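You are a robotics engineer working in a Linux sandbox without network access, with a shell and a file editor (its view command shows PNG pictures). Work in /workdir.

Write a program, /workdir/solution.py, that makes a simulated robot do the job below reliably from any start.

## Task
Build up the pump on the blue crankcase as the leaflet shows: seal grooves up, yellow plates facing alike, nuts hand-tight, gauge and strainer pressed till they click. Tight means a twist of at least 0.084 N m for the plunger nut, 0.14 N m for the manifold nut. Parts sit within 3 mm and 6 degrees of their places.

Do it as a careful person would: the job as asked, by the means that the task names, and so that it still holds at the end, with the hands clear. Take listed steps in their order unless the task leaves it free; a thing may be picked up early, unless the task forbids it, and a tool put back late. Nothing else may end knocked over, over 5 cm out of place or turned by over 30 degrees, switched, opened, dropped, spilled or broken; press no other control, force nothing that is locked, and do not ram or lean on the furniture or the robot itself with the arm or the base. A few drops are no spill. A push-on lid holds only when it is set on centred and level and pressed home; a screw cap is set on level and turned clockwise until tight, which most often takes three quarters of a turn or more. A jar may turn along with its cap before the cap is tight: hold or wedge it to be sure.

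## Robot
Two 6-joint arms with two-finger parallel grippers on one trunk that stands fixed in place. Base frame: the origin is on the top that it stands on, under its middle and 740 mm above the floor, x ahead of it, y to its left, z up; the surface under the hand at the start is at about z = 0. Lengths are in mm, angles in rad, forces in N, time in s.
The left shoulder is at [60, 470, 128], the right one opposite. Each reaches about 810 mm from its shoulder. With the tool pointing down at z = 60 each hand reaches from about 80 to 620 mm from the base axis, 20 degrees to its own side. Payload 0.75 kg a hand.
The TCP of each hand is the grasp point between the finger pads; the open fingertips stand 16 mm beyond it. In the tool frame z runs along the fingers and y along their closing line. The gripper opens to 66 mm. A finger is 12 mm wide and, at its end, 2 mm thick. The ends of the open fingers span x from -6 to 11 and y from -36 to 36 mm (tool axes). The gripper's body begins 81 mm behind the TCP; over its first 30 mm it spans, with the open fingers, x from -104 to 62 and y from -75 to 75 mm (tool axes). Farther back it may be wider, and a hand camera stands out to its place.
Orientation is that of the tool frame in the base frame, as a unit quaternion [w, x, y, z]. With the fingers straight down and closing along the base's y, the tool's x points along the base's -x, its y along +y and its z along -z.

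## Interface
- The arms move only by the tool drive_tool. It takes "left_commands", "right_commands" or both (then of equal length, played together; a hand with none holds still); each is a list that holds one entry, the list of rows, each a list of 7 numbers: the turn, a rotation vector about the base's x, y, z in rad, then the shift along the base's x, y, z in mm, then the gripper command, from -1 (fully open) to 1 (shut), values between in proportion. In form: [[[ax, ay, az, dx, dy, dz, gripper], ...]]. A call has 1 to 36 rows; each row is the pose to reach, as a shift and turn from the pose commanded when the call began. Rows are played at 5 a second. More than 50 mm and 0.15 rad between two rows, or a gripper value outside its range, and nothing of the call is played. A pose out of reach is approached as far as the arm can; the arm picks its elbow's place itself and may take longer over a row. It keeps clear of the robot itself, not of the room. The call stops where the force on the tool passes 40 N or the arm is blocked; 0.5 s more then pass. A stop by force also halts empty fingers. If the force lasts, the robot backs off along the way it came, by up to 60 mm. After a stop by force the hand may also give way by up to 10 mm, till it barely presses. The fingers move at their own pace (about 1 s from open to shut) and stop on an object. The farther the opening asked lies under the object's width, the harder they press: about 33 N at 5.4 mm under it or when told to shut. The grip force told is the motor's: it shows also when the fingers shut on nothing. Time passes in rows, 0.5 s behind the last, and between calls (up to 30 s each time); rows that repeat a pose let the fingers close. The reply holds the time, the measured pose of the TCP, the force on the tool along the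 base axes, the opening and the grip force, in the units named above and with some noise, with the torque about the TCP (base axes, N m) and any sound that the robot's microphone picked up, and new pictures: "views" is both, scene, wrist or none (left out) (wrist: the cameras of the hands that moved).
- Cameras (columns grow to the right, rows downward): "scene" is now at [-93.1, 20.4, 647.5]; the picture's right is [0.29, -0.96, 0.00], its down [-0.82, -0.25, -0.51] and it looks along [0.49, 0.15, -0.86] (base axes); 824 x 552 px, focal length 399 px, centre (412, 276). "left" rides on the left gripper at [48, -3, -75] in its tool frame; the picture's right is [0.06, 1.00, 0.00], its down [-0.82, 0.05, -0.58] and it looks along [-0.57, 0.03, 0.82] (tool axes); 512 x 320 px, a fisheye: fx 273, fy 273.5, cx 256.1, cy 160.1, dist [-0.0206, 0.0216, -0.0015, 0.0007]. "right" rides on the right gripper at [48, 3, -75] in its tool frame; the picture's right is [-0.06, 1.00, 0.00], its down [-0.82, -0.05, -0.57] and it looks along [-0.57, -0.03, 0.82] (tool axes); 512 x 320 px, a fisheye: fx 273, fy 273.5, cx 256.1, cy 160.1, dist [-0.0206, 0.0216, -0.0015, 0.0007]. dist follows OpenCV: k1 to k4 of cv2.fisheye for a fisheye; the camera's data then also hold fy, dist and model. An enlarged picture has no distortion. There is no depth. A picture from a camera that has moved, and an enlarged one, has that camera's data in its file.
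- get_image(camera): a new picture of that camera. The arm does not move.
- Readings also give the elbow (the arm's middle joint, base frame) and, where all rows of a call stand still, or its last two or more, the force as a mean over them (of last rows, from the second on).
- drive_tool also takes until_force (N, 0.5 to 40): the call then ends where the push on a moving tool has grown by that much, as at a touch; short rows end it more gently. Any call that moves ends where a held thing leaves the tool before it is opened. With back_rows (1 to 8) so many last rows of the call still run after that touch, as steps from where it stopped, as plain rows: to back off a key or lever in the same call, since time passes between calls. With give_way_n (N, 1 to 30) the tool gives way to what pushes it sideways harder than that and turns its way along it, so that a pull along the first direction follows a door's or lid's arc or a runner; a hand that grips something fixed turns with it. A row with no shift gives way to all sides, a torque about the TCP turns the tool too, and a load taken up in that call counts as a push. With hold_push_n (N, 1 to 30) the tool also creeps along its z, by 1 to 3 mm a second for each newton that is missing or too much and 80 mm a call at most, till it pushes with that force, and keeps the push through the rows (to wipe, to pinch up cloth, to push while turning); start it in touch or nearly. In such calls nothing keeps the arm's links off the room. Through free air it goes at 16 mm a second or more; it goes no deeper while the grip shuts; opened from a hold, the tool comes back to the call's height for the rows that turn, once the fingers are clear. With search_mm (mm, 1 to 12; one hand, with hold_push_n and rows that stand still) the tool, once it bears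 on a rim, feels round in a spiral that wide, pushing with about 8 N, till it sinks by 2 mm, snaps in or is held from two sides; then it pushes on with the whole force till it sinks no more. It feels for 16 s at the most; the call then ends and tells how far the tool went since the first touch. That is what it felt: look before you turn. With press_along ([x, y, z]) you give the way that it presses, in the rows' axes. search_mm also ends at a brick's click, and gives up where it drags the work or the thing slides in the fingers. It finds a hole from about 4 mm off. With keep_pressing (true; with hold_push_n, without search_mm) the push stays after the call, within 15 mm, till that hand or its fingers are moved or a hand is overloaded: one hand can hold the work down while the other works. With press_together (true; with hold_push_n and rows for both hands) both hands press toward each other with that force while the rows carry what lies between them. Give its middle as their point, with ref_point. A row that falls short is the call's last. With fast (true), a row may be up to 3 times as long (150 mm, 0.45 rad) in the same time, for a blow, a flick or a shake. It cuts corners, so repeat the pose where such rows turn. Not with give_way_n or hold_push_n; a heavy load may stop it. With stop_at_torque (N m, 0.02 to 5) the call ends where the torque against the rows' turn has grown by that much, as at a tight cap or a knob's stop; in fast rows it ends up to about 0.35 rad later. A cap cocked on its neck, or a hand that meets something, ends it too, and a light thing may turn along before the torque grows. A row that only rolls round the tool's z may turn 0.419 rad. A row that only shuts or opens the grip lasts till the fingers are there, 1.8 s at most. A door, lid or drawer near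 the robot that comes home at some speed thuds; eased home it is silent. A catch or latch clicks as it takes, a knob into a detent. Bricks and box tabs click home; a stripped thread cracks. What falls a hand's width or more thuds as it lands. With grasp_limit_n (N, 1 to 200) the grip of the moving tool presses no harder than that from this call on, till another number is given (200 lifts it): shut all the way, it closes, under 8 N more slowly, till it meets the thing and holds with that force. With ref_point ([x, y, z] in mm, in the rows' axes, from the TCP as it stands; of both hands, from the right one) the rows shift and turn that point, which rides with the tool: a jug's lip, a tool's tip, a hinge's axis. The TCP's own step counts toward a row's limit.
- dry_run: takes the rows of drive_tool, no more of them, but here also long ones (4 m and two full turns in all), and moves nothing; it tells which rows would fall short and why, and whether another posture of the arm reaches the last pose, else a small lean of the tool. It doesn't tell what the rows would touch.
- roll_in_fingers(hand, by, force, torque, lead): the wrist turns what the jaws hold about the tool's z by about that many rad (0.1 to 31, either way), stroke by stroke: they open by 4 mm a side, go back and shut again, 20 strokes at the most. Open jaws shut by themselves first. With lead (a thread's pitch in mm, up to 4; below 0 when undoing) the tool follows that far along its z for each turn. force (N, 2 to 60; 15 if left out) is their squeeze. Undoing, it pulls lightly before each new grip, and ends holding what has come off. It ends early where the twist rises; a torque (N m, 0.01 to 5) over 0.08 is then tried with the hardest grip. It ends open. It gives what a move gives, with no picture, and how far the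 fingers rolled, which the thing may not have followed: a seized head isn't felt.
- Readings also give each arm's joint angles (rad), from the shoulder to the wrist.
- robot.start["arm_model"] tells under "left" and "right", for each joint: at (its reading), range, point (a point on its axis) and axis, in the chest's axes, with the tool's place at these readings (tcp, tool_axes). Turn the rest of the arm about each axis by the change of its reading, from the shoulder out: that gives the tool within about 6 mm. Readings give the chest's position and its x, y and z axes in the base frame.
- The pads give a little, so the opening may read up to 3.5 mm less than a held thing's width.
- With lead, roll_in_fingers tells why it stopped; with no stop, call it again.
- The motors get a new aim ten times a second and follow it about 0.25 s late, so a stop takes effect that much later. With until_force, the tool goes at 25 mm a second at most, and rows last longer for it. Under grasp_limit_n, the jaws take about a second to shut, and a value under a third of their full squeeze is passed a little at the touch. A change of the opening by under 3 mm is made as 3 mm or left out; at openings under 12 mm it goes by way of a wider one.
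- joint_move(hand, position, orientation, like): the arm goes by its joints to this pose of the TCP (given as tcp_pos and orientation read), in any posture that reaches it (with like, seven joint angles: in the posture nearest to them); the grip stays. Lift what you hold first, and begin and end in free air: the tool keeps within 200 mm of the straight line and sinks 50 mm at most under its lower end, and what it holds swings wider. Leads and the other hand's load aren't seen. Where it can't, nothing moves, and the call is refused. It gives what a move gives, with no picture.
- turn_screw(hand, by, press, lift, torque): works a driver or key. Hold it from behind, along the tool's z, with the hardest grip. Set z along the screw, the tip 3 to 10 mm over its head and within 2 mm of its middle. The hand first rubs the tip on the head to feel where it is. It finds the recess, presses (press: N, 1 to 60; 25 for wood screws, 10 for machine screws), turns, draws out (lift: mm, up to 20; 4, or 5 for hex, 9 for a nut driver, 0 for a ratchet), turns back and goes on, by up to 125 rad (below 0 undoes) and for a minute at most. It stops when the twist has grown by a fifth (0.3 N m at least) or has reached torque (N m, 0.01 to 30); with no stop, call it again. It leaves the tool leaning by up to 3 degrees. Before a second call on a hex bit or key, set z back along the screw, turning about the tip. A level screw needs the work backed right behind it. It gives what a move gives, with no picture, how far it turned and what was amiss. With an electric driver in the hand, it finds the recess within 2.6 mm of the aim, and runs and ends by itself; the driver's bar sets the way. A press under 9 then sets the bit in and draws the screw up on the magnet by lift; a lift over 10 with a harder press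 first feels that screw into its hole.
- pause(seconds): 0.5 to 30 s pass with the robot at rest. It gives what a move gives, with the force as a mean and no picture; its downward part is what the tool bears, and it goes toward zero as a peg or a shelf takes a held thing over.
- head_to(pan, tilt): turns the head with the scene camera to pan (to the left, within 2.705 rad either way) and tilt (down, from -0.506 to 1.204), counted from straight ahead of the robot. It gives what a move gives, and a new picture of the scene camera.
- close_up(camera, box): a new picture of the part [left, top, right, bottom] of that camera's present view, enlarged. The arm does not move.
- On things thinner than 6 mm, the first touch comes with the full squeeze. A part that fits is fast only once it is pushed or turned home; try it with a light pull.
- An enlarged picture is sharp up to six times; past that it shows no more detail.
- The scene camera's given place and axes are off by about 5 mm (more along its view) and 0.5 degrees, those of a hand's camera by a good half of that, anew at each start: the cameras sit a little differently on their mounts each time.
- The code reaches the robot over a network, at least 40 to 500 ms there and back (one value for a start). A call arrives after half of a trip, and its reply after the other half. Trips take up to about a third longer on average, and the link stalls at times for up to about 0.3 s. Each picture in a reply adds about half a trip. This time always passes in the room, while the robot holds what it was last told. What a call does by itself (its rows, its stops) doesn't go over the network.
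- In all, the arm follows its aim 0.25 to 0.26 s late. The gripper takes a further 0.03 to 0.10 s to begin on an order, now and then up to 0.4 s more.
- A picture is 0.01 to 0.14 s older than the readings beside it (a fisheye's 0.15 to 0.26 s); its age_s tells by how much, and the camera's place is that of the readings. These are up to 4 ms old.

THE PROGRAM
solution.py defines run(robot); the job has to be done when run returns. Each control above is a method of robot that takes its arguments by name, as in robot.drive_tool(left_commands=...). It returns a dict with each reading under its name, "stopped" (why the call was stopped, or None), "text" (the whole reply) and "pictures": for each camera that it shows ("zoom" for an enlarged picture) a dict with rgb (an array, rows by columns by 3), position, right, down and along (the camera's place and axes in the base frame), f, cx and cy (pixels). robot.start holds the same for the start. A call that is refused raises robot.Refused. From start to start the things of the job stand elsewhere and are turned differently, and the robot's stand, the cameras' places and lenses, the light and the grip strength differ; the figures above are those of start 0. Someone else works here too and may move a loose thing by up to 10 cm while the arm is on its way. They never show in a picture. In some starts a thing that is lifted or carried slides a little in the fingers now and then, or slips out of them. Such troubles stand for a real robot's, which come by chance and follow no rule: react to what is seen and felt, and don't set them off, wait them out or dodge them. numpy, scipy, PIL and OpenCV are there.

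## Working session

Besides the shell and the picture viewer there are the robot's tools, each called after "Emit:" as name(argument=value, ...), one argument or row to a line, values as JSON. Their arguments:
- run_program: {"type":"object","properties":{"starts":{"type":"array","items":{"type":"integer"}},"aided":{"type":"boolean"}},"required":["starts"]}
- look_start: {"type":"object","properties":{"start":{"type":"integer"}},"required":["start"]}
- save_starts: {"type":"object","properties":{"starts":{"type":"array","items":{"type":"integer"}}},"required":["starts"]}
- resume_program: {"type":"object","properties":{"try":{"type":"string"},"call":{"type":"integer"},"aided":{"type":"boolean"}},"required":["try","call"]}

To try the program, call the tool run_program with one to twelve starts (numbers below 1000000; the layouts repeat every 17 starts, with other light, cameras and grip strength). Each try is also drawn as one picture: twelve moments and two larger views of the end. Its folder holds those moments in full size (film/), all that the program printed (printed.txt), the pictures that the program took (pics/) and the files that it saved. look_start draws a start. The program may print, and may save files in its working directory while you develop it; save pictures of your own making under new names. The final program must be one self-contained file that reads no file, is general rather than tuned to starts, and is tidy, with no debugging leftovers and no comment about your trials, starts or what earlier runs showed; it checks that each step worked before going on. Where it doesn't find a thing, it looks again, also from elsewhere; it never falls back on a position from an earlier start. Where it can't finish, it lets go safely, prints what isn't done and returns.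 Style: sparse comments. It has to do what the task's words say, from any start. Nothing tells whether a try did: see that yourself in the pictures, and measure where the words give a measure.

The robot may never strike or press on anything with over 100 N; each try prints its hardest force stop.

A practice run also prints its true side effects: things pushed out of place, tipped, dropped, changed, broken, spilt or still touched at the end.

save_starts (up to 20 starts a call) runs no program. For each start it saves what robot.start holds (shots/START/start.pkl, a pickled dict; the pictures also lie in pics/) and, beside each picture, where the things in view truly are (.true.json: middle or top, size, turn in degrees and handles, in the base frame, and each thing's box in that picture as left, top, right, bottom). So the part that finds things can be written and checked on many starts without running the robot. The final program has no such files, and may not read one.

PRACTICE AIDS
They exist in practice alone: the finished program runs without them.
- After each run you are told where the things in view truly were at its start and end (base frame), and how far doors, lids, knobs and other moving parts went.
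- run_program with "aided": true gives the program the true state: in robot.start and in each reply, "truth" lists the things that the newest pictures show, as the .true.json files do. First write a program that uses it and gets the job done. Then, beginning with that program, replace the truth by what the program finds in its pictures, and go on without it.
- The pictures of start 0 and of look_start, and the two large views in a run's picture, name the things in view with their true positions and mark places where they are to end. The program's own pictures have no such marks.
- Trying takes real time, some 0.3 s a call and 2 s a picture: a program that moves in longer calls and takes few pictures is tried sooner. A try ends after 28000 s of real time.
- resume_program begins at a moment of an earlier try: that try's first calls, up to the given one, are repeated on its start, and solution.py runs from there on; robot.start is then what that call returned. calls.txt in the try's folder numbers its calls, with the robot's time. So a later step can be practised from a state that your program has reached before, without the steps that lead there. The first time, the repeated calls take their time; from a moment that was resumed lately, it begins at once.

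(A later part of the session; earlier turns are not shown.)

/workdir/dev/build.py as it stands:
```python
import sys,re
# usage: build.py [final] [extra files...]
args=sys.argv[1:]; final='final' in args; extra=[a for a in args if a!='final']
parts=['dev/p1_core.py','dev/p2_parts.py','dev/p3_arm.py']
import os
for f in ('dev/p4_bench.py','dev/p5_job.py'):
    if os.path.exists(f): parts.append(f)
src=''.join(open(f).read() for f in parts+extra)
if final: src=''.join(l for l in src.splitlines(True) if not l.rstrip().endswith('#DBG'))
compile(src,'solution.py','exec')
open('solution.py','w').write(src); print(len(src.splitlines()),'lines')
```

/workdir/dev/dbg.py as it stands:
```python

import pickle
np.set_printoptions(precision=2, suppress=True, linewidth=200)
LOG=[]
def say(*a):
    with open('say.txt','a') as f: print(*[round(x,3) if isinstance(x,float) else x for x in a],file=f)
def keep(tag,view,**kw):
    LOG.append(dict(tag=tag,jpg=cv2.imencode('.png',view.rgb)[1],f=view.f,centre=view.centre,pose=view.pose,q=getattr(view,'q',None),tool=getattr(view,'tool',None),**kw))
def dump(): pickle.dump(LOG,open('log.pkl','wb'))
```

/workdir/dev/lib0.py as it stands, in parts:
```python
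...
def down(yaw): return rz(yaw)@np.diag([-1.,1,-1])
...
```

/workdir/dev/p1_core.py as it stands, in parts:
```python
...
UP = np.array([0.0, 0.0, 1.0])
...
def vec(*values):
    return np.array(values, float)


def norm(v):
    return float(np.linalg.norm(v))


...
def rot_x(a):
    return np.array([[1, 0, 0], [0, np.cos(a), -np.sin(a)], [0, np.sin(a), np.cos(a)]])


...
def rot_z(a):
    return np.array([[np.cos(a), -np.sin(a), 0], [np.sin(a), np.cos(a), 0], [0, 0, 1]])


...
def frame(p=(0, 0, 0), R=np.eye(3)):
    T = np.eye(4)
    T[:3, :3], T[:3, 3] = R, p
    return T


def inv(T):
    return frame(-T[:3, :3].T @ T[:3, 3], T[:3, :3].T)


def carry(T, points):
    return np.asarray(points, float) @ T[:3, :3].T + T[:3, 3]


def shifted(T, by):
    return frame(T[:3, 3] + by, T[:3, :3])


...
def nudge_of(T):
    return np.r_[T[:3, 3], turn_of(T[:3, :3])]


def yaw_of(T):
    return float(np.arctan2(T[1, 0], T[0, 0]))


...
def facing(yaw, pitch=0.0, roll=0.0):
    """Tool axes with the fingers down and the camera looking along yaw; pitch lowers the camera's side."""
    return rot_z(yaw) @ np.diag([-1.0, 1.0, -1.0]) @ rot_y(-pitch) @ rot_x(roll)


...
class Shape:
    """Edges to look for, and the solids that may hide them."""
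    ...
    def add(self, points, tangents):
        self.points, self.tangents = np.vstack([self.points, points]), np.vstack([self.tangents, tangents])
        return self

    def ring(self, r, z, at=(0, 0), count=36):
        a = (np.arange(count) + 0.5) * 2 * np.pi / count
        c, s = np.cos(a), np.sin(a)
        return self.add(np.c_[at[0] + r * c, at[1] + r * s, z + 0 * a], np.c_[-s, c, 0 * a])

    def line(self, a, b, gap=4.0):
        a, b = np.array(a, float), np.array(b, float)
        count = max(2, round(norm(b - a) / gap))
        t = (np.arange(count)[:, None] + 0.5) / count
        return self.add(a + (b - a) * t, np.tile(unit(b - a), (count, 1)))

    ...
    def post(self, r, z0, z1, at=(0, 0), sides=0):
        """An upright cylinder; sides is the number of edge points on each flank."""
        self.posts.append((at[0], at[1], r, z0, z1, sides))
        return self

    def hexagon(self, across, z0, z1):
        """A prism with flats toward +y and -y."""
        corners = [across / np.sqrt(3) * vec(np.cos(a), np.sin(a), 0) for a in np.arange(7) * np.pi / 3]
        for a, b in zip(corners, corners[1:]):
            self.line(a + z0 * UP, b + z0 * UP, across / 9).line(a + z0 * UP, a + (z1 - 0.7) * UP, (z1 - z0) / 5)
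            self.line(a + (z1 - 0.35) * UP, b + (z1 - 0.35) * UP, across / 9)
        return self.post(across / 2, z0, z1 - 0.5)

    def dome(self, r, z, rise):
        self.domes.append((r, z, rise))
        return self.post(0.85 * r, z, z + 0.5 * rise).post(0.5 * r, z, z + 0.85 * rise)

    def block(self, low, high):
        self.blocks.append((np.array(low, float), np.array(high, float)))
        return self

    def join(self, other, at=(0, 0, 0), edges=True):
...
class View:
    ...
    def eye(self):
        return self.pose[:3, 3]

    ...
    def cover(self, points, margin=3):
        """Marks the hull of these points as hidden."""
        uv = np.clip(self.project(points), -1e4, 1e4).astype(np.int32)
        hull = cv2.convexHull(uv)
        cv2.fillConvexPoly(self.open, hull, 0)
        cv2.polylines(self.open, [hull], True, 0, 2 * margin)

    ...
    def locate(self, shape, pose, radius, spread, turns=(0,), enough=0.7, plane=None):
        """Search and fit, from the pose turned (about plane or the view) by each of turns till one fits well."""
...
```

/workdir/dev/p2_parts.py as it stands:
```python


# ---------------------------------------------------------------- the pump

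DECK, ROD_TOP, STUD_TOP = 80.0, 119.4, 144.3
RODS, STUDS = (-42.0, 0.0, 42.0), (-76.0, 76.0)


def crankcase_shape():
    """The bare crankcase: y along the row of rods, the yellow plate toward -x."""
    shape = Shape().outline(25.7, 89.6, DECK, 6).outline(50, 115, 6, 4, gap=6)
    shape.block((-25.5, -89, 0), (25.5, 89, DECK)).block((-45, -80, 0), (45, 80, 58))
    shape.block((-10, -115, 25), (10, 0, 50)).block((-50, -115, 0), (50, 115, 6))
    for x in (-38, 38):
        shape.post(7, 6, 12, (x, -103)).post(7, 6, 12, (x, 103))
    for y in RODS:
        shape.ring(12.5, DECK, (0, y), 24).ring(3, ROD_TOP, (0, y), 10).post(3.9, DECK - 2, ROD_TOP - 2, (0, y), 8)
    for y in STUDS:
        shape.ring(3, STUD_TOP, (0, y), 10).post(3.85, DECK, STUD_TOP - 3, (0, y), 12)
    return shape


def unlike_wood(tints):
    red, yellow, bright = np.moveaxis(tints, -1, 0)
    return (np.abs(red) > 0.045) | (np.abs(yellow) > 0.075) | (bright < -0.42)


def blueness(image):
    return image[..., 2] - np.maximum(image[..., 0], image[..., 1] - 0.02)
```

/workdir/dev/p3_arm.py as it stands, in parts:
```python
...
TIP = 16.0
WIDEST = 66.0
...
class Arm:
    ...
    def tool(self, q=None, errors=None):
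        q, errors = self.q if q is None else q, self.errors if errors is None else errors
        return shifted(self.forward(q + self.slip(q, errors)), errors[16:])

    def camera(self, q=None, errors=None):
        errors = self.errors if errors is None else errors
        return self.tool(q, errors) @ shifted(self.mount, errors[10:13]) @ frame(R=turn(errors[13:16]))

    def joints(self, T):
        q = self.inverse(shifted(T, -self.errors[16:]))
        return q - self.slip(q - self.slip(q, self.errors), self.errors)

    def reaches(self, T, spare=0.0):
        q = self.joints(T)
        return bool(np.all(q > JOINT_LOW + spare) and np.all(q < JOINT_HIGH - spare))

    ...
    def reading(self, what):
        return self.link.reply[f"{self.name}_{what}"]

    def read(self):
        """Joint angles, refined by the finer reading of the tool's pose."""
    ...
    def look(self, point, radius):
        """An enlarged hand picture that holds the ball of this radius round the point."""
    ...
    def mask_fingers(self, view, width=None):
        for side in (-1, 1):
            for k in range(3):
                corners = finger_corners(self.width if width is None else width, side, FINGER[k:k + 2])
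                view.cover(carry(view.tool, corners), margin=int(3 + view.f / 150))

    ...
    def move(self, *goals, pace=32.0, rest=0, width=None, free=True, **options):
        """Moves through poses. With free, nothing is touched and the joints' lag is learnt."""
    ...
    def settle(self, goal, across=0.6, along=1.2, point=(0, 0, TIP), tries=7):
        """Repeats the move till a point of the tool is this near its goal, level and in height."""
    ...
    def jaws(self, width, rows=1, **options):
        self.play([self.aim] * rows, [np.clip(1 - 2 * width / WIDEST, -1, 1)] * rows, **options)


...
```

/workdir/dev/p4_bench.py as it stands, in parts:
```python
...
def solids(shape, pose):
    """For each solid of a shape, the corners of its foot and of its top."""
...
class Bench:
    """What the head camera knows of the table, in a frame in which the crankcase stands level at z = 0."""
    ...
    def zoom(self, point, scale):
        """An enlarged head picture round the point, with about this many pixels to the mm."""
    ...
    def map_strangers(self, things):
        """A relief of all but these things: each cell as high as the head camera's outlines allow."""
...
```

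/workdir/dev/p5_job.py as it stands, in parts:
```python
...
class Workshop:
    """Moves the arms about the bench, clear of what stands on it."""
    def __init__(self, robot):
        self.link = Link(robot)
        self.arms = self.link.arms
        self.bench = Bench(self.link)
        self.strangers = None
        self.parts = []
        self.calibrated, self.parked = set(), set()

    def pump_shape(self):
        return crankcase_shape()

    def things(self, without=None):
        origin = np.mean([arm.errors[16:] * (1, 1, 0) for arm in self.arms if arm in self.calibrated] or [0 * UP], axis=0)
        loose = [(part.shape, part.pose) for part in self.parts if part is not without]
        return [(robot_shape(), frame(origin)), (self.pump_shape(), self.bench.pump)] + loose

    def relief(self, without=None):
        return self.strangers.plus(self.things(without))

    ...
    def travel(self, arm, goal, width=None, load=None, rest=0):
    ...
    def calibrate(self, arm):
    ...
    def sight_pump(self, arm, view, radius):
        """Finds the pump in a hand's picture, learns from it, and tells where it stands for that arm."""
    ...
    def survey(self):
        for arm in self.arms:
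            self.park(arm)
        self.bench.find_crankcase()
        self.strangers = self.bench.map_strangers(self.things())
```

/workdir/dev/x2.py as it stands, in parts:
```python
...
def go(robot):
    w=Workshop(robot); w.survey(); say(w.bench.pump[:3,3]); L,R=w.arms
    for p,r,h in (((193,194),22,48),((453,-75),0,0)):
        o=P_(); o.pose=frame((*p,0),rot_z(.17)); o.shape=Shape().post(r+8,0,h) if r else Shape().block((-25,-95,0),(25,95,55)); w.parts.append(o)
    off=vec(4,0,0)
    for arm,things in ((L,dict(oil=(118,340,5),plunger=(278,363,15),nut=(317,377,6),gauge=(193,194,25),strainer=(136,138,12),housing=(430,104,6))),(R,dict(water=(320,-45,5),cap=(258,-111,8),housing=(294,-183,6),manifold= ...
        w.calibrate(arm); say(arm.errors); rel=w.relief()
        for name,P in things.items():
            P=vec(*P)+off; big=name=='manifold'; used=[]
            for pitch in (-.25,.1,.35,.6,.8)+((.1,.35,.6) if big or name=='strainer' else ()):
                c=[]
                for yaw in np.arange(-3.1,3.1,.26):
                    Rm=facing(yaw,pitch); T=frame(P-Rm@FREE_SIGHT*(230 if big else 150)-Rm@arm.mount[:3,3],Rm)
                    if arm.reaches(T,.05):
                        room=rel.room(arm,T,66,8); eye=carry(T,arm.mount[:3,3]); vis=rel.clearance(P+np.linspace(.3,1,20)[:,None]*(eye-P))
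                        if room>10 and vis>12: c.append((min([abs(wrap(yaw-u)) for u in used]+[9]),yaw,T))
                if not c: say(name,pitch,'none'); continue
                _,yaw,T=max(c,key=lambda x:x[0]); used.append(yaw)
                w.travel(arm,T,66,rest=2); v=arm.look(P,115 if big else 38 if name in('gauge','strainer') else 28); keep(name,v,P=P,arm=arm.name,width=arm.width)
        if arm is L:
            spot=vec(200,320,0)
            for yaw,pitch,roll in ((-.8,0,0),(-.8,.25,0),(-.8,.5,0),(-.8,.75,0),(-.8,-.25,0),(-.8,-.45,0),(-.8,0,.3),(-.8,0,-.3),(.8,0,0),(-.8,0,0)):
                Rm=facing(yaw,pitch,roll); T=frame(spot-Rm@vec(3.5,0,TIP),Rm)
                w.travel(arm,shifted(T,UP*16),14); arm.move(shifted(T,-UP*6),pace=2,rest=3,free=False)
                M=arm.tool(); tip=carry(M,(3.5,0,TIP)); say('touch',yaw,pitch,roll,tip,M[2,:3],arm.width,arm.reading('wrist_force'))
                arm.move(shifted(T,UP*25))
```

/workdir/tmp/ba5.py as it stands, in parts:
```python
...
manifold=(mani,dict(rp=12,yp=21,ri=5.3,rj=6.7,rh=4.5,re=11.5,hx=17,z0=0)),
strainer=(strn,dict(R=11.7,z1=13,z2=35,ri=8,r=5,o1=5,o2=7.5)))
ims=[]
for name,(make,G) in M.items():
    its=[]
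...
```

View /workdir/tmp/o.png

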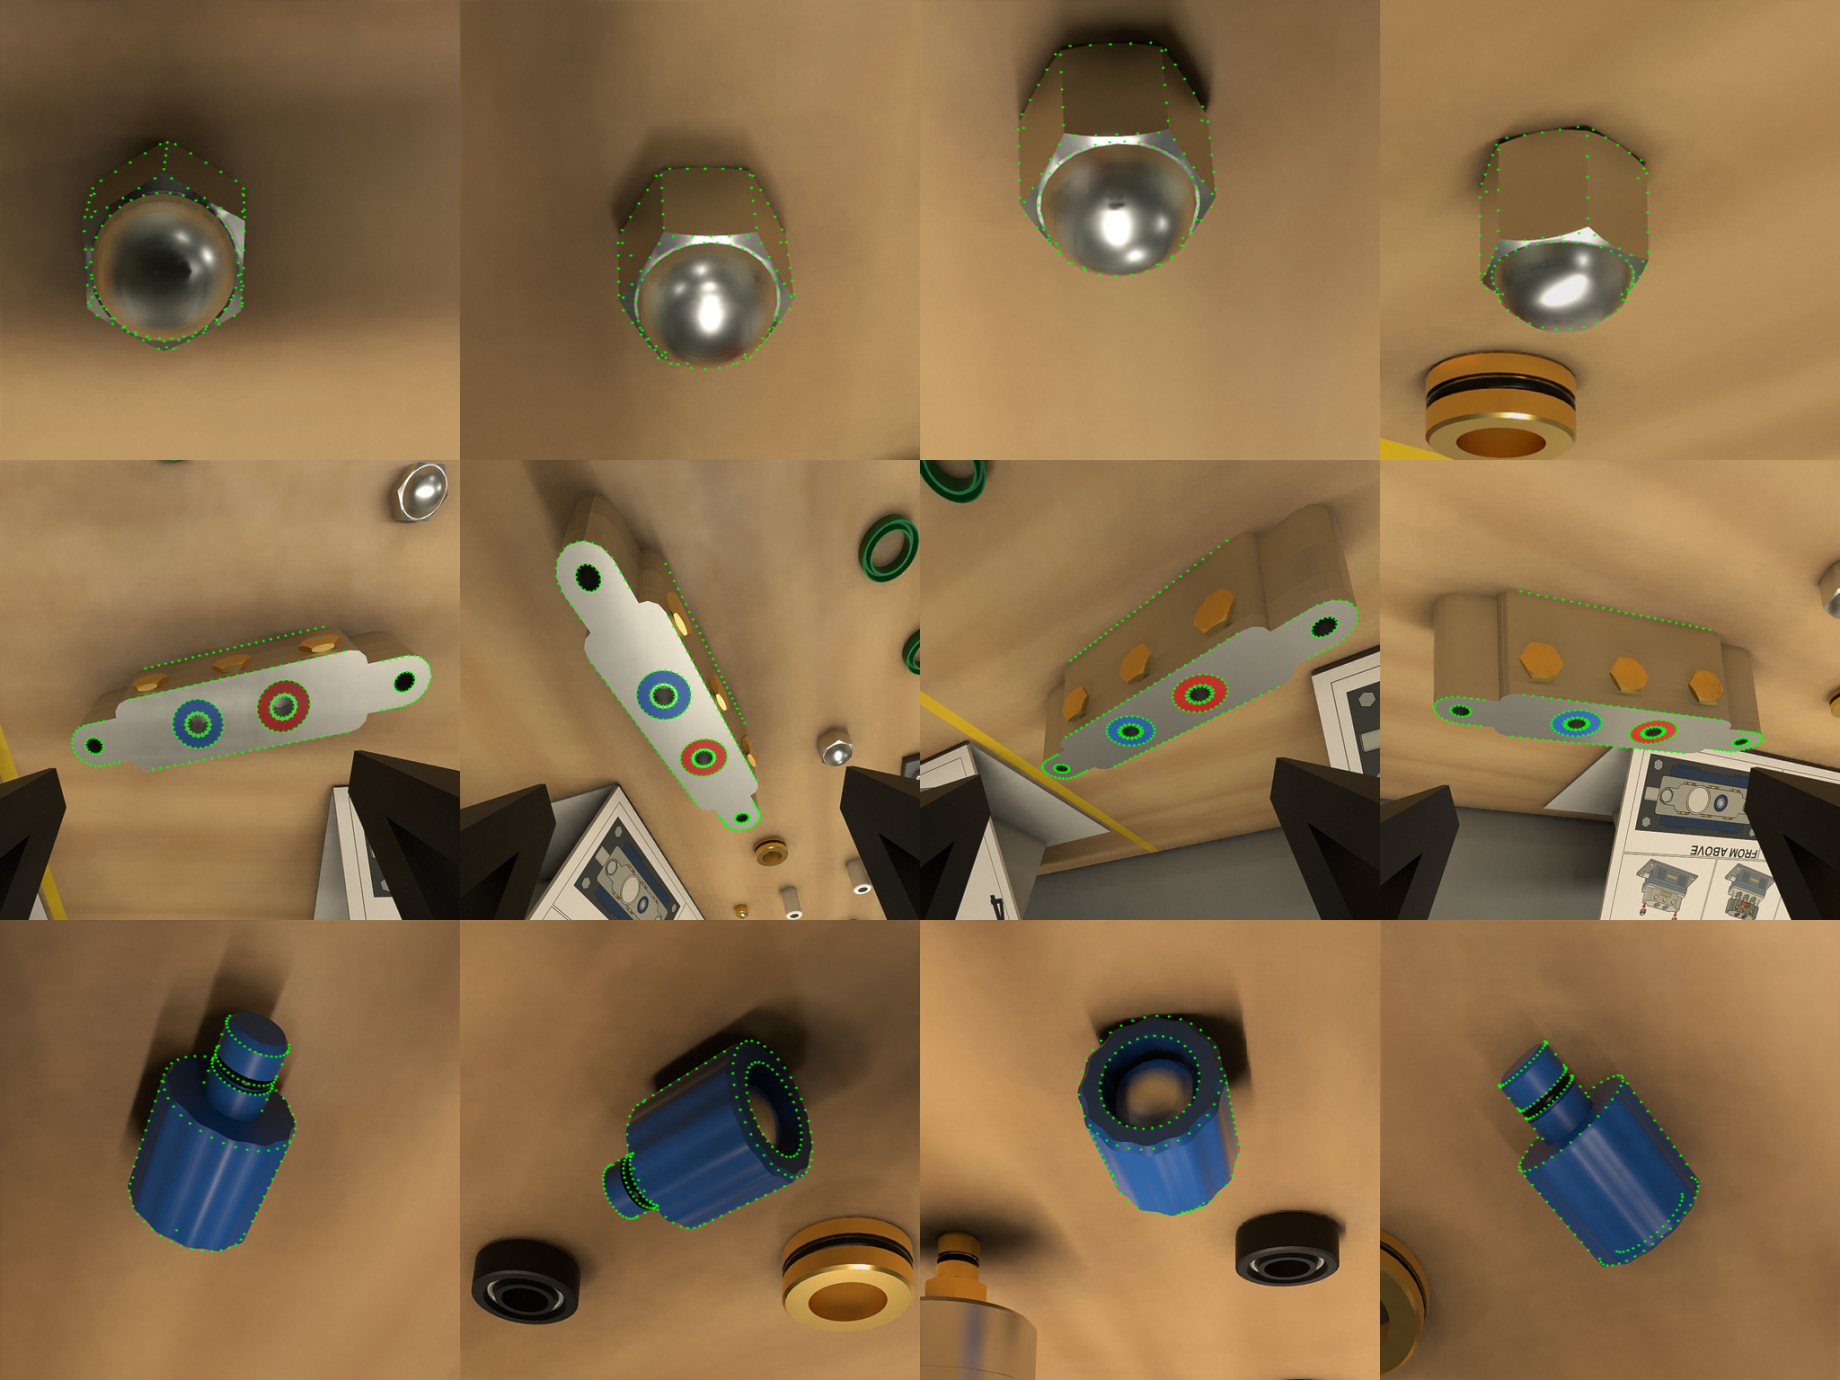

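```bash
cd /workdir && sed -i 's/dict(R=11.7,z1=13,z2=35,ri=8,r=5,o1=5,o2=7.5)/dict(R=11,z1=12.4,z2=33.6,ri=7.5,r=4.9,o1=5.5,o2=7.2)/; s/for name,(make,G) in M.items():/for name,(make,G) in list(M.items())[2:]:/; /^def make(g)/,$d' tmp/ba5.py && python tmp/ba5.py
python - <<'EOF'
s=open('dev/p2_parts.py').read()
a=s.index("def unlike_wood")
s=s[:a]+'''def manifold_shape():
    """Lying along y as it sits on the pump: the red port toward -y."""
    shape = Shape().block((-19, -62, 0), (19, 62, 52)).block((-11.4, -76, 0), (11.4, 76, 52))
    shape.block((-22, -50, 28), (22, 50, 44))
    a = (np.arange(14) + 0.5) * np.pi / 14
    for s in (-1, 1):
        shape.ring(12.4, 52, (0, 21 * s), 28).ring(5.05, 52, (0, 21 * s), 16).ring(6.4, 52, (0, 21 * s), 16)
        shape.ring(4.4, 52, (0, 76 * s), 16).post(11.4, 0, 52, (0, 76 * s)).line((19.05 * s, -52, 52), (19.05 * s, 52, 52))
        shape.add(np.c_[11.4 * np.cos(a), s * (76 + 11.4 * np.sin(a)), 52 + 0 * a], np.c_[-np.sin(a), s * np.cos(a), 0 * a])
        for x in (-11.4, 11.4):
            shape.line((x, 65 * s, 52), (x, 76 * s, 52), 3)
    return shape


def turned(rings, *posts):
    shape = Shape()
    for r, z in rings:
        shape.ring(r, z, count=int(np.clip(3 * r, 12, 36)))
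    for r, z0, z1, sides in posts:
        shape.post(r, z0, z1, sides=sides)
    return shape


def dome_nut(across, height, r, rise):
    return Shape().hexagon(across, 0, height).ring(r, height).dome(r, height, rise)


class Kind:
    """A sort of part. It is gripped across width, at the height hold, with the force squeeze."""

    def __init__(self, name, shape, width, height, hold, squeeze, flats=0):
        self.name, self.shape, self.width, self.height = name, shape, width, height
        self.hold, self.squeeze, self.flats = hold, squeeze, flats


OIL_SEAL = Kind("oil seal", turned([(12, 8.54), (9.42, 9), (5.34, 9), (12, 0.6), (7.84, 8.3)], (12, 0, 8.4, 4)),
                24, 9, 6.2, 10)
PLUNGER = Kind("ceramic plunger", turned([(8, 29), (7.2, 30), (4.23, 30), (8, 0.45)], (8, 0, 29, 10)), 16, 30, 19, 20)
PLUNGER_NUT = Kind("plunger nut", dome_nut(13, 9.3, 6.2, 3.2), 13, 12.6, 5, 20, flats=6)
HOUSING = Kind("seal housing", turned([(14, 11.25), (13.32, 12), (8.35, 12), (14, 6.85), (14, 4), (14, 0.15)],
                                      (14, 0, 11.2, 4)), 28, 12, 6.5, 20)
WATER_SEAL = Kind("water seal", turned([(12, 8.7), (11.38, 9.3), (8.9, 9.25), (8.09, 9.25), (11.9, 0.7)], (12, 0, 8.4, 4)),
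                  24, 9.3, 5.8, 10)
MANIFOLD = Kind("pump manifold", manifold_shape(), 40, 52, 34, 200, flats=2)
CAP_NUT = Kind("manifold nut", dome_nut(19, 13.8, 8.9, 5.5), 19, 19.3, 6.5, 25, flats=6)
GAUGE = Kind("gauge", turned([(20, 44.5), (17.5, 45), (1.75, 43.5), (19, 26.4)], (19, 26.4, 42, 8), (20, 41, 44.4, 0),
                             (4.9, 0, 26, 0)), 39, 45, 35, 30)
STRAINER = Kind("strainer", turned([(11, 12.4), (10.7, 33.5), (7.45, 33.5), (4.9, 0.8), (4.9, 5.6), (4.9, 7.2)],
                                   (11, 12.6, 33, 10), (4.9, 0, 12.4, 6)), 22, 33.5, 23, 30)


class Part:
    def __init__(self, kind, pose, merit=1.0):
        self.kind, self.shape, self.pose, self.merit = kind, kind.shape, pose, merit

    @property
    def middle(self):
        return carry(self.pose, (0, 0, self.kind.height / 2))


class Seat:
    """Where a part goes on the pump: its foot at the height z, having passed entry on the way down."""

    def __init__(self, kind, y, z, entry):
        self.kind, self.y, self.z, self.entry = kind, y, z, entry


'''+s[a:]
open('dev/p2_parts.py','w').write(s)

s=open('dev/p5_job.py').read()
s=s.replace('''        self.parts = []
''','''        self.parts, self.filled = [], []
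''')
s=s.replace('''        return crankcase_shape()
''','''        shape = crankcase_shape()
        for seat in self.filled:
            shape.join(seat.kind.shape, (0, seat.y, seat.z), edges=seat.kind is MANIFOLD)
        return shape
''')
s+='''

# ---------------------------------------------------------------- handling

PAD = vec(3.5, 0, TIP - 3)   # the point of the pads that bears on a part
GAP = 5.5                    # between each open finger and the part


def grip_frame(kind, spin, lean):
    """The tool's pose in the frame of the part it grips."""
    return frame((0, 0, kind.hold), facing(spin, lean)) @ frame(-PAD)


def corners_of(kind):
    return np.vstack(solids(kind.shape, np.eye(4)))


class Plan:
    def __init__(self, arm, grip, merit):
        self.arm, self.grip, self.merit = arm, grip, merit


class Handler(Workshop):
    """Picks parts up and puts them down."""

    def rate(self, arm, T, relief, width, rise, headroom=0.0):
        """How good a pose is to work at, coming from rise above it."""
        if not (arm.reaches(T, 0.07) and arm.reaches(shifted(T, rise * UP), 0.03)):
            return -np.inf
        q, room = arm.joints(T), relief.room(arm, T, width, headroom)
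        strain = 12 * max(0, 0.9 - q[2]) + 3 * max(0, abs(q[5]) - 2.2)
        return min(room, 6) + 0.2 * np.clip(room, 0, 14) - strain if room > 0 else -np.inf

    def best_grasp(self, arm, part, lean, relief):
        kind = part.kind
        spins = np.arange(kind.flats or 24) * 2 * np.pi / (kind.flats or 24) + (kind is MANIFOLD) * np.pi / 2
        best = Plan(arm, None, -np.inf)
        for spin in spins:
            grip = grip_frame(kind, spin, lean)
            merit = self.rate(arm, part.pose @ grip, relief, kind.width + 2 * GAP, 45)
            if merit > best.merit:
                best = Plan(arm, grip, merit)
        return best

    def best_turn(self, arm, seat, grip, relief):
        """The part's pose in its seat that suits the hand best."""
        best, most = None, -np.inf
        for spin in [0] if seat.kind is MANIFOLD else np.arange(24) * np.pi / 12:
            pose = frame((0, seat.y, seat.z), rot_z(spin))
            T = self.bench.pump @ pose @ grip
            merit = self.rate(arm, T, relief, seat.kind.width + 8, seat.entry - seat.z + 12, -6)
            if merit > most:
                best, most = pose, merit
        return best, most

    def see(self, arm, part, radius):
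        """Measures a part on the table with the hand's camera."""
        kind = part.kind
        view = arm.look(part.middle, radius + (100 if kind is MANIFOLD else 0.7 * max(kind.width, kind.height)))
        arm.mask_fingers(view)
        turns = {0: (0,), 2: (0, 0.04, -0.04), 6: (0, 0.26, -0.26, 0.52)}[kind.flats]
        spread = (3, 3, 2.5, 0.002, 0.002, 0.2)
        fit = view.locate(kind.shape, part.pose, radius, spread, turns, 0.9, UP)
        keep("see", view, fit=fit.pose, share=fit.share, kind=kind.name, arm=arm.name, width=arm.width)  #DBG
        say("  see", kind.name, fit.pose[:3, 3], "moved", fit.pose[:3, 3] - part.pose[:3, 3], fit.share)  #DBG
        return fit

    def in_hand(self, arm, kind, held):
        """Measures the held part; its pose in the tool's frame."""
        pose = arm.tool() @ held
        view = arm.look(carry(pose, (0, 0, kind.height / 2)), 100 if kind is MANIFOLD else 8 + 0.6 * max(kind.width, kind.height))
        arm.mask_fingers(view)
        fit = view.locate(kind.shape, view.tool @ held, 5, (1.5, 1.5, 1.5, 0.03, 0.03, 0.03), plane=pose[:3, 2])
        keep("held", view, fit=fit.pose, share=fit.share, kind=kind.name, arm=arm.name, width=arm.width, held=held)  #DBG
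        found = inv(view.tool) @ fit.pose
        say("  held", found[:3, 3], "change", found[:3, 3] - held[:3, 3], "axis", np.degrees(found[:2, 2]), fit.share, arm.width)  #DBG
        return found

    def pick(self, part, plan):
        arm, kind = plan.arm, part.kind
        rise = (kind.height - kind.hold + 28) * UP
        self.travel(arm, shifted(part.pose @ plan.grip, rise), min(WIDEST, kind.width + 2 * GAP), rest=2)
        for radius in (22, 6):
            part.pose = self.see(arm, part, radius).pose
            goal = frame(part.pose[:3, 3], rot_z(yaw_of(part.pose))) @ plan.grip
            if radius > 6:
                arm.move(shifted(goal, rise - 10 * UP), pace=8, rest=2)
        arm.move(shifted(goal, (kind.height - kind.hold + 6) * UP), pace=6)
        arm.settle(shifted(goal, (kind.height - kind.hold + 6) * UP), 1.2, 3)
        arm.move(goal, pace=3)
        ok = arm.settle(goal, 0.7, 0.6)
        held = inv(arm.tool()) @ part.pose
        say("  grasp", ok, arm.tool()[:3, 3] - goal[:3, 3], self.link.reply["time"])  #DBG
        arm.jaws(0, 2, grasp_limit_n=kind.squeeze)
        say("  shut", arm.width, arm.reading("gripper_force"), arm.tool()[:3, 3] - goal[:3, 3])  #DBG
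        self.parts.remove(part)
        arm.move(shifted(goal, rise), pace=8, rest=2)
        return self.in_hand(arm, kind, shifted(held, (0, -held[1, 3], 0)))
'''
open('dev/p5_job.py','w').write(s)
EOF
cat >> dev/dbg.py <<'EOF'
class Counting:
    def __init__(s,robot): s._r=robot; s.start=robot.start; s.n=0
    def __getattr__(s,k):
        if k.startswith('__'): raise AttributeError(k)
        f=getattr(s._r,k)
        if k=='Refused': return f
        def g(**kw):
            s.n+=1; r=f(**kw)
            if r.get('stopped'): say('  STOPPED',s.n,k,r['stopped'])
            if 'sound' in r.get('text','') or 'click' in r.get('text',''): say('  SOUND',s.n,[l for l in r['text'].split('\n') if 'sound' in l or 'click' in l])
            return r
        return g
def checkpoint(job,name):
    r=job.link.robot; job.link.robot=None
    import sys,types
    class P(pickle.Pickler):
        def persistent_id(s,o):
            if isinstance(o,Kind): return 'K'+o.name
            if isinstance(o,type) and globals().get(o.__name__) is o: return 'C'+o.__name__
        def reducer_override(s,o):
            if not isinstance(o,(type,Kind)) and globals().get(type(o).__name__) is type(o): return (object.__new__,(type(o),),o.__dict__)
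            return NotImplemented
    cal,par=job.calibrated,job.parked
    with open(f'ck_{name}.pkl','wb') as f: P(f).dump((r.n,job))
    job.link.robot=r; say('CHECKPOINT',name,'call',r.n,'t',job.link.reply['time'])
def restore(robot,path):
    class U(pickle.Unpickler):
        def persistent_load(s,i): return globals()[i[1:]] if i[0]=='C' else [k for k in globals().values() if isinstance(k,Kind) and k.name==i[1:]][0]
    n,job=U(open(path,'rb')).load(); robot.n=n; job.link.robot=robot
    for p in job.parts: p.shape=p.kind.shape
    return job
def shot(job,tag,point=None,scale=3):
    v=job.bench.zoom(carry(job.bench.pump,(0,0,110)) if point is None else point,scale); keep('shot',v,name=tag)
EOF
cat > dev/x3.py <<'EOF'

def run(robot):
    try: go(Counting(robot))
    finally: dump()
def put(w,seat,part):
    kind=seat.kind; rel=w.relief(part); c=[]
    for arm in w.arms:
        for lean in (0,.2,-.2):
            p=w.best_grasp(arm,part,lean,rel)
            if p.grip is None: continue
            pose,m=w.best_turn(arm,seat,p.grip,rel); c.append((p.merit+m-15*abs(lean),p,pose,lean))
    m,plan,pose,lean=max(c,key=lambda x:x[0]); arm=plan.arm; say(kind.name,seat.y,arm.name,m,lean,'t',w.link.reply['time']); w.calibrate(arm)
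    held=w.pick(part,plan)
    at=lambda pump,z: pump@shifted(pose,(z-seat.z)*UP)@inv(held)
    w.travel(arm,at(w.bench.pump,seat.entry+10),load=carry(held,corners_of(kind)),rest=2)
    held=w.in_hand(arm,kind,held)
    view=arm.look(carry(arm.tool(),(15,0,60)),120)
    for cs in solids(kind.shape,view.tool@held): view.cover(cs)
    pump=w.sight_pump(arm,view,8); say('  pump',nudge_of(inv(w.bench.pump)@pump)*[1,1,1,57,57,57],LOG[-1]['share'])
    foot=held[:3,3]; rep=lambda tag: say('  ',tag,carry(inv(pump)@arm.tool(),foot)-[0,seat.y,0],arm.reading('wrist_force'),arm.width,w.link.reply['time'])
    ok=arm.settle(at(pump,seat.entry+3),.3,1,foot); rep(f'above {ok}')
    arm.move(at(pump,seat.entry-6),pace=2,free=False); rep('entered')
    arm.move(at(pump,seat.z+8),pace=4,free=False); rep('near')
    arm.move(at(pump,seat.z-3),pace=2,free=False); rep('down')
    return arm,held,pump,at,rep
def leave(w,seat,arm,pump,at):
    arm.move(arm.tool(),pace=3,free=False); arm.jaws(seat.kind.width+7,2)
    arm.move(shifted(arm.tool(),UP*(max(seat.entry,ROD_TOP)+10-seat.z)),pace=8,rest=2); w.filled.append(seat)
    P=carry(pump,(0,seat.y,seat.z)); v=arm.look(P+UP*seat.kind.height/2,35); arm.mask_fingers(v); f=v.locate(seat.kind.shape,frame(P),5,(1,1,4,.01,.01,.3))
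    keep('seated',v,fit=f.pose,kind=seat.kind.name); say('  seated',carry(inv(pump),f.pose[:3,3]),f.share)
def go(robot):
    w=Handler(robot); w.survey(); L,R=w.arms
    K={k.name:k for k in (OIL_SEAL,PLUNGER,PLUNGER_NUT,HOUSING,WATER_SEAL,MANIFOLD)}
    for t in robot.start['truth']:
        x,y,_=t['centre']; p=vec(x+8-.012*y,y+5+.012*x,-1.5); k=K[t['name']]
        w.parts.append(Part(k,frame(p,rot_z(np.radians(t['yaw']-(90 if k is MANIFOLD else 0))))))
    w.parts+=[Part(GAUGE,frame((200,196,-1.5))),Part(CAP_NUT,frame((264,-119,-1.5))),Part(STRAINER,frame((136,157,9.5),rot_x(np.pi/2)))]
    w.strangers=w.bench.map_strangers(w.things()); w.calibrate(L); checkpoint(w,'cal')
    near=lambda k,x,y: min((p for p in w.parts if p.kind is k),key=lambda p:norm(p.pose[:2,3]-(x,y)))
    for seat,part in ((Seat(OIL_SEAL,0,DECK-5,ROD_TOP),near(OIL_SEAL,114,195)),(Seat(OIL_SEAL,42,DECK-5,ROD_TOP),near(OIL_SEAL,363,287)),(Seat(PLUNGER,0,DECK,ROD_TOP),near(PLUNGER,278,363))):
        arm,held,pump,at,rep=put(w,seat,part); leave(w,seat,arm,pump,at)
    checkpoint(w,'plunger')
EOF
python dev/build.py dev/dbg.py dev/x3.py
```

```text
strainer share 0.665 {'z1': (12.27, 0.05), 'z2': (33.54, 0.07), 'ri': (7.48, 0.03), 'r': (4.93, 0.01), 'o1': (5.57, 0.04), 'o2': (7.17, 0.04)}
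    [(138.9, 157.7, 12.0), (137.5, 158.0, 8.4), (138.3, 157.0, 8.7), (137.4, 157.0, 8.3), (137.5, 157.6, 8.7), (137.3, 157.4, 8.5), (138.6, 156.5, 9.3)] [array([-0.02, -1.  , -0.02]), array([-0.02, -1.  ,  0.02]), array([-0.03, -1.  , -0.02]), array([-0.01, -1.  , -0.01]), array([-0.01, -1.  ,  0.01]), array([-0.01, -1.  ,  0.02]), array([-0.03, -1.  , -0.02])]
1157 lines
```

Emit:
run_program(
  starts=[0],
  aided=true,
)

```text
start 0: the program ran to its end; ended at 189 s after 122 calls; force stops 0; side effects: none; picture: runs/014_start0/film.png
truly, at the start (base frame, mm): oil seal middle [114.0, 195.0, 4.0], turned 106.0 degrees; ceramic plunger middle [358.0, 158.0, 15.0], turned -38.0 degrees; seal housing middle [74.0, 136.0, 6.0], turned 48.0 degrees; water seal middle [320.0, -45.0, 5.0], turned -178.0 degrees; oil seal middle [118.0, 340.0, 4.0], turned 164.0 degrees; ceramic plunger middle [278.0, 363.0, 15.0], turned -100.0 degrees; seal housing middle [430.0, 104.0, 6.0], turned -146.0 degrees; water seal middle [182.0, 28.0, 5.0], turned -80.0 degrees; oil seal middle [363.0, 287.0, 4.0], turned -81.0 degrees; ceramic plunger middle [422.0, 183.0, 15.0], turned 82.0 degrees; seal housing middle [294.0, -183.0, 6.0], turned 66.0 degrees; water seal middle [344.0, -103.0, 5.0], turned -30.0 degrees; pump manifold middle [453.0, -75.0, 26.0], turned 100.0 degrees; plunger nut middle [475.0, 198.0, 6.0], turned 56.0 degrees; plunger nut middle [484.0, 466.0, 6.0], turned 72.0 degrees; plunger nut middle [317.0, 377.0, 6.0], turned -56.0 degrees
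truly, at the end (base frame, mm): oil seal middle [275.0, 150.0, 77.0], turned -149.0 degrees; ceramic plunger middle [358.0, 158.0, 15.0], turned -38.0 degrees; seal housing middle [74.0, 136.0, 6.0], turned 48.0 degrees; water seal middle [320.0, -45.0, 5.0], turned -178.0 degrees; oil seal middle [118.0, 340.0, 4.0], turned 164.0 degrees; ceramic plunger middle [275.0, 150.0, 98.0], turned 1.0 degrees; seal housing middle [430.0, 104.0, 6.0], turned -146.0 degrees; water seal middle [182.0, 28.0, 5.0], turned -80.0 degrees; oil seal middle [275.0, 192.0, 77.0], turned -140.0 degrees; ceramic plunger middle [422.0, 183.0, 15.0], turned 82.0 degrees; seal housing middle [294.0, -183.0, 6.0], turned 66.0 degrees; water seal middle [344.0, -103.0, 5.0], turned -30.0 degrees; pump manifold middle [453.0, -75.0, 26.0], turned 100.0 degrees; plunger nut middle [475.0, 198.0, 6.0], turned 56.0 degrees; plunger nut middle [484.0, 466.0, 6.0], turned 72.0 degrees; plunger nut middle [317.0, 377.0, 6.0], turned -56.0 degrees
```

```bash
cd /workdir && cat $(ls -d runs/* | tail -1)/say.txt
```

```text
CHECKPOINT cal call 24 t 51.3
oil seal 0 left 17.0 0 t 51.3
  see oil seal [121.94 205.55  -2.36] moved [ 2.28  4.18 -0.86] 0.87
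  see oil seal [122.19 205.51  -2.3 ] moved [ 0.25 -0.04  0.06] 0.826
  grasp True [ 0.53  0.27 -0.45] 69.2
  shut 21.8 8.6 [ 1.02  0.54 -0.71]
  held [ 1.74  0.12 19.8 ] change [-1.26  0.12  1.04] axis [1.23 0.23] 0.417 21.8
  held [ 0.98 -0.02 21.08] change [-0.76 -0.14  1.29] axis [2.12 1.63] 0.435 21.8
  pump [-0.05  0.1   0.11  0.01  0.15  0.07] 0.983
   above False [ -0.23   0.53 122.23] [4.0, -6.8, 1.6] 21.8 87.1
   entered [ -0.18  -0.42 113.82] [1.6, 0.1, 3.8] 21.8 88.7
   near [-0.37 -0.23 83.37] [0.2, -1.9, 5.2] 23.2 91.0
   down [-0.11 -1.41 75.91] [1.5, -2.0, 9.7] 23.2 92.7
  seated [-0.24  0.62 74.37] 0.537
oil seal 42 left 17.0 0 t 97.4
  see oil seal [371.11 295.38  -2.51] moved [ 3.56 -0.98 -1.01] 0.875
  see oil seal [371.28 295.23  -2.16] moved [ 0.17 -0.14  0.35] 0.773
  grasp True [ 0.08 -0.11 -0.49] 112.7
  shut 21.8 8.7 [-1.33  0.6  -2.05]
  held [ 0.49  0.35 18.95] change [-3.07  0.35  0.23] axis [2.15 0.17] 0.395 21.8
  held [-0.65  0.29 21.09] change [-1.14 -0.06  2.14] axis [2.58 0.3 ] 0.486 21.8
  pump [0.12 0.12 0.22 0.08 0.19 0.04] 0.992
   above False [ -1.13   1.74 121.62] [-4.2, 4.0, -3.6] 21.8 129.2
   entered [  2.41  -2.22 114.01] [0.4, -0.6, 4.7] 21.8 130.7
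   near [ 0.64 -2.57 83.82] [0.0, 0.4, 3.0] 23.2 133.4
   down [ 0.81 -2.59 75.07] [-1.1, -3.5, 9.6] 23.2 135.4
  seated [-0.12 42.55 75.12] 0.556
ceramic plunger 0 left 16.2 0 t 139.7
  see ceramic plunger [286.48 372.28  -1.33] moved [4.83 0.94 0.17] 0.861
  see ceramic plunger [286.41 372.12  -1.05] moved [-0.07 -0.16  0.28] 0.803
  grasp False [-2.18  0.63 -1.54] 158.3
  shut 15.1 19.6 [-3.49 -0.04 -2.95]
  held [ 3.92 -0.05 29.75] change [ 0.6  -0.05 -0.69] axis [-0.15  0.27] 0.767 15.1
  held [ 3.91 -0.05 29.81] change [-0.01 -0.    0.06] axis [-0.16  0.29] 0.849 15.1
  pump [-0.16  0.03 -0.2  -0.01  0.09  0.01] 0.978
   above False [ -0.44  -0.49 122.61] [0.6, 0.5, -5.1] 15.1 178.7
   entered [  1.05  -1.63 118.42] [1.5, -0.7, 10.4] 15.1 180.3
   near [ 0.07 -0.45 90.55] [-0.2, -0.5, 3.1] 15.1 182.4
   down [ 0.49 -0.36 81.26] [1.8, -0.7, 11.4] 15.1 184.4
  seated [-1.13 -0.51 82.28] 0.752
CHECKPOINT plunger call 122 t 189.1
```

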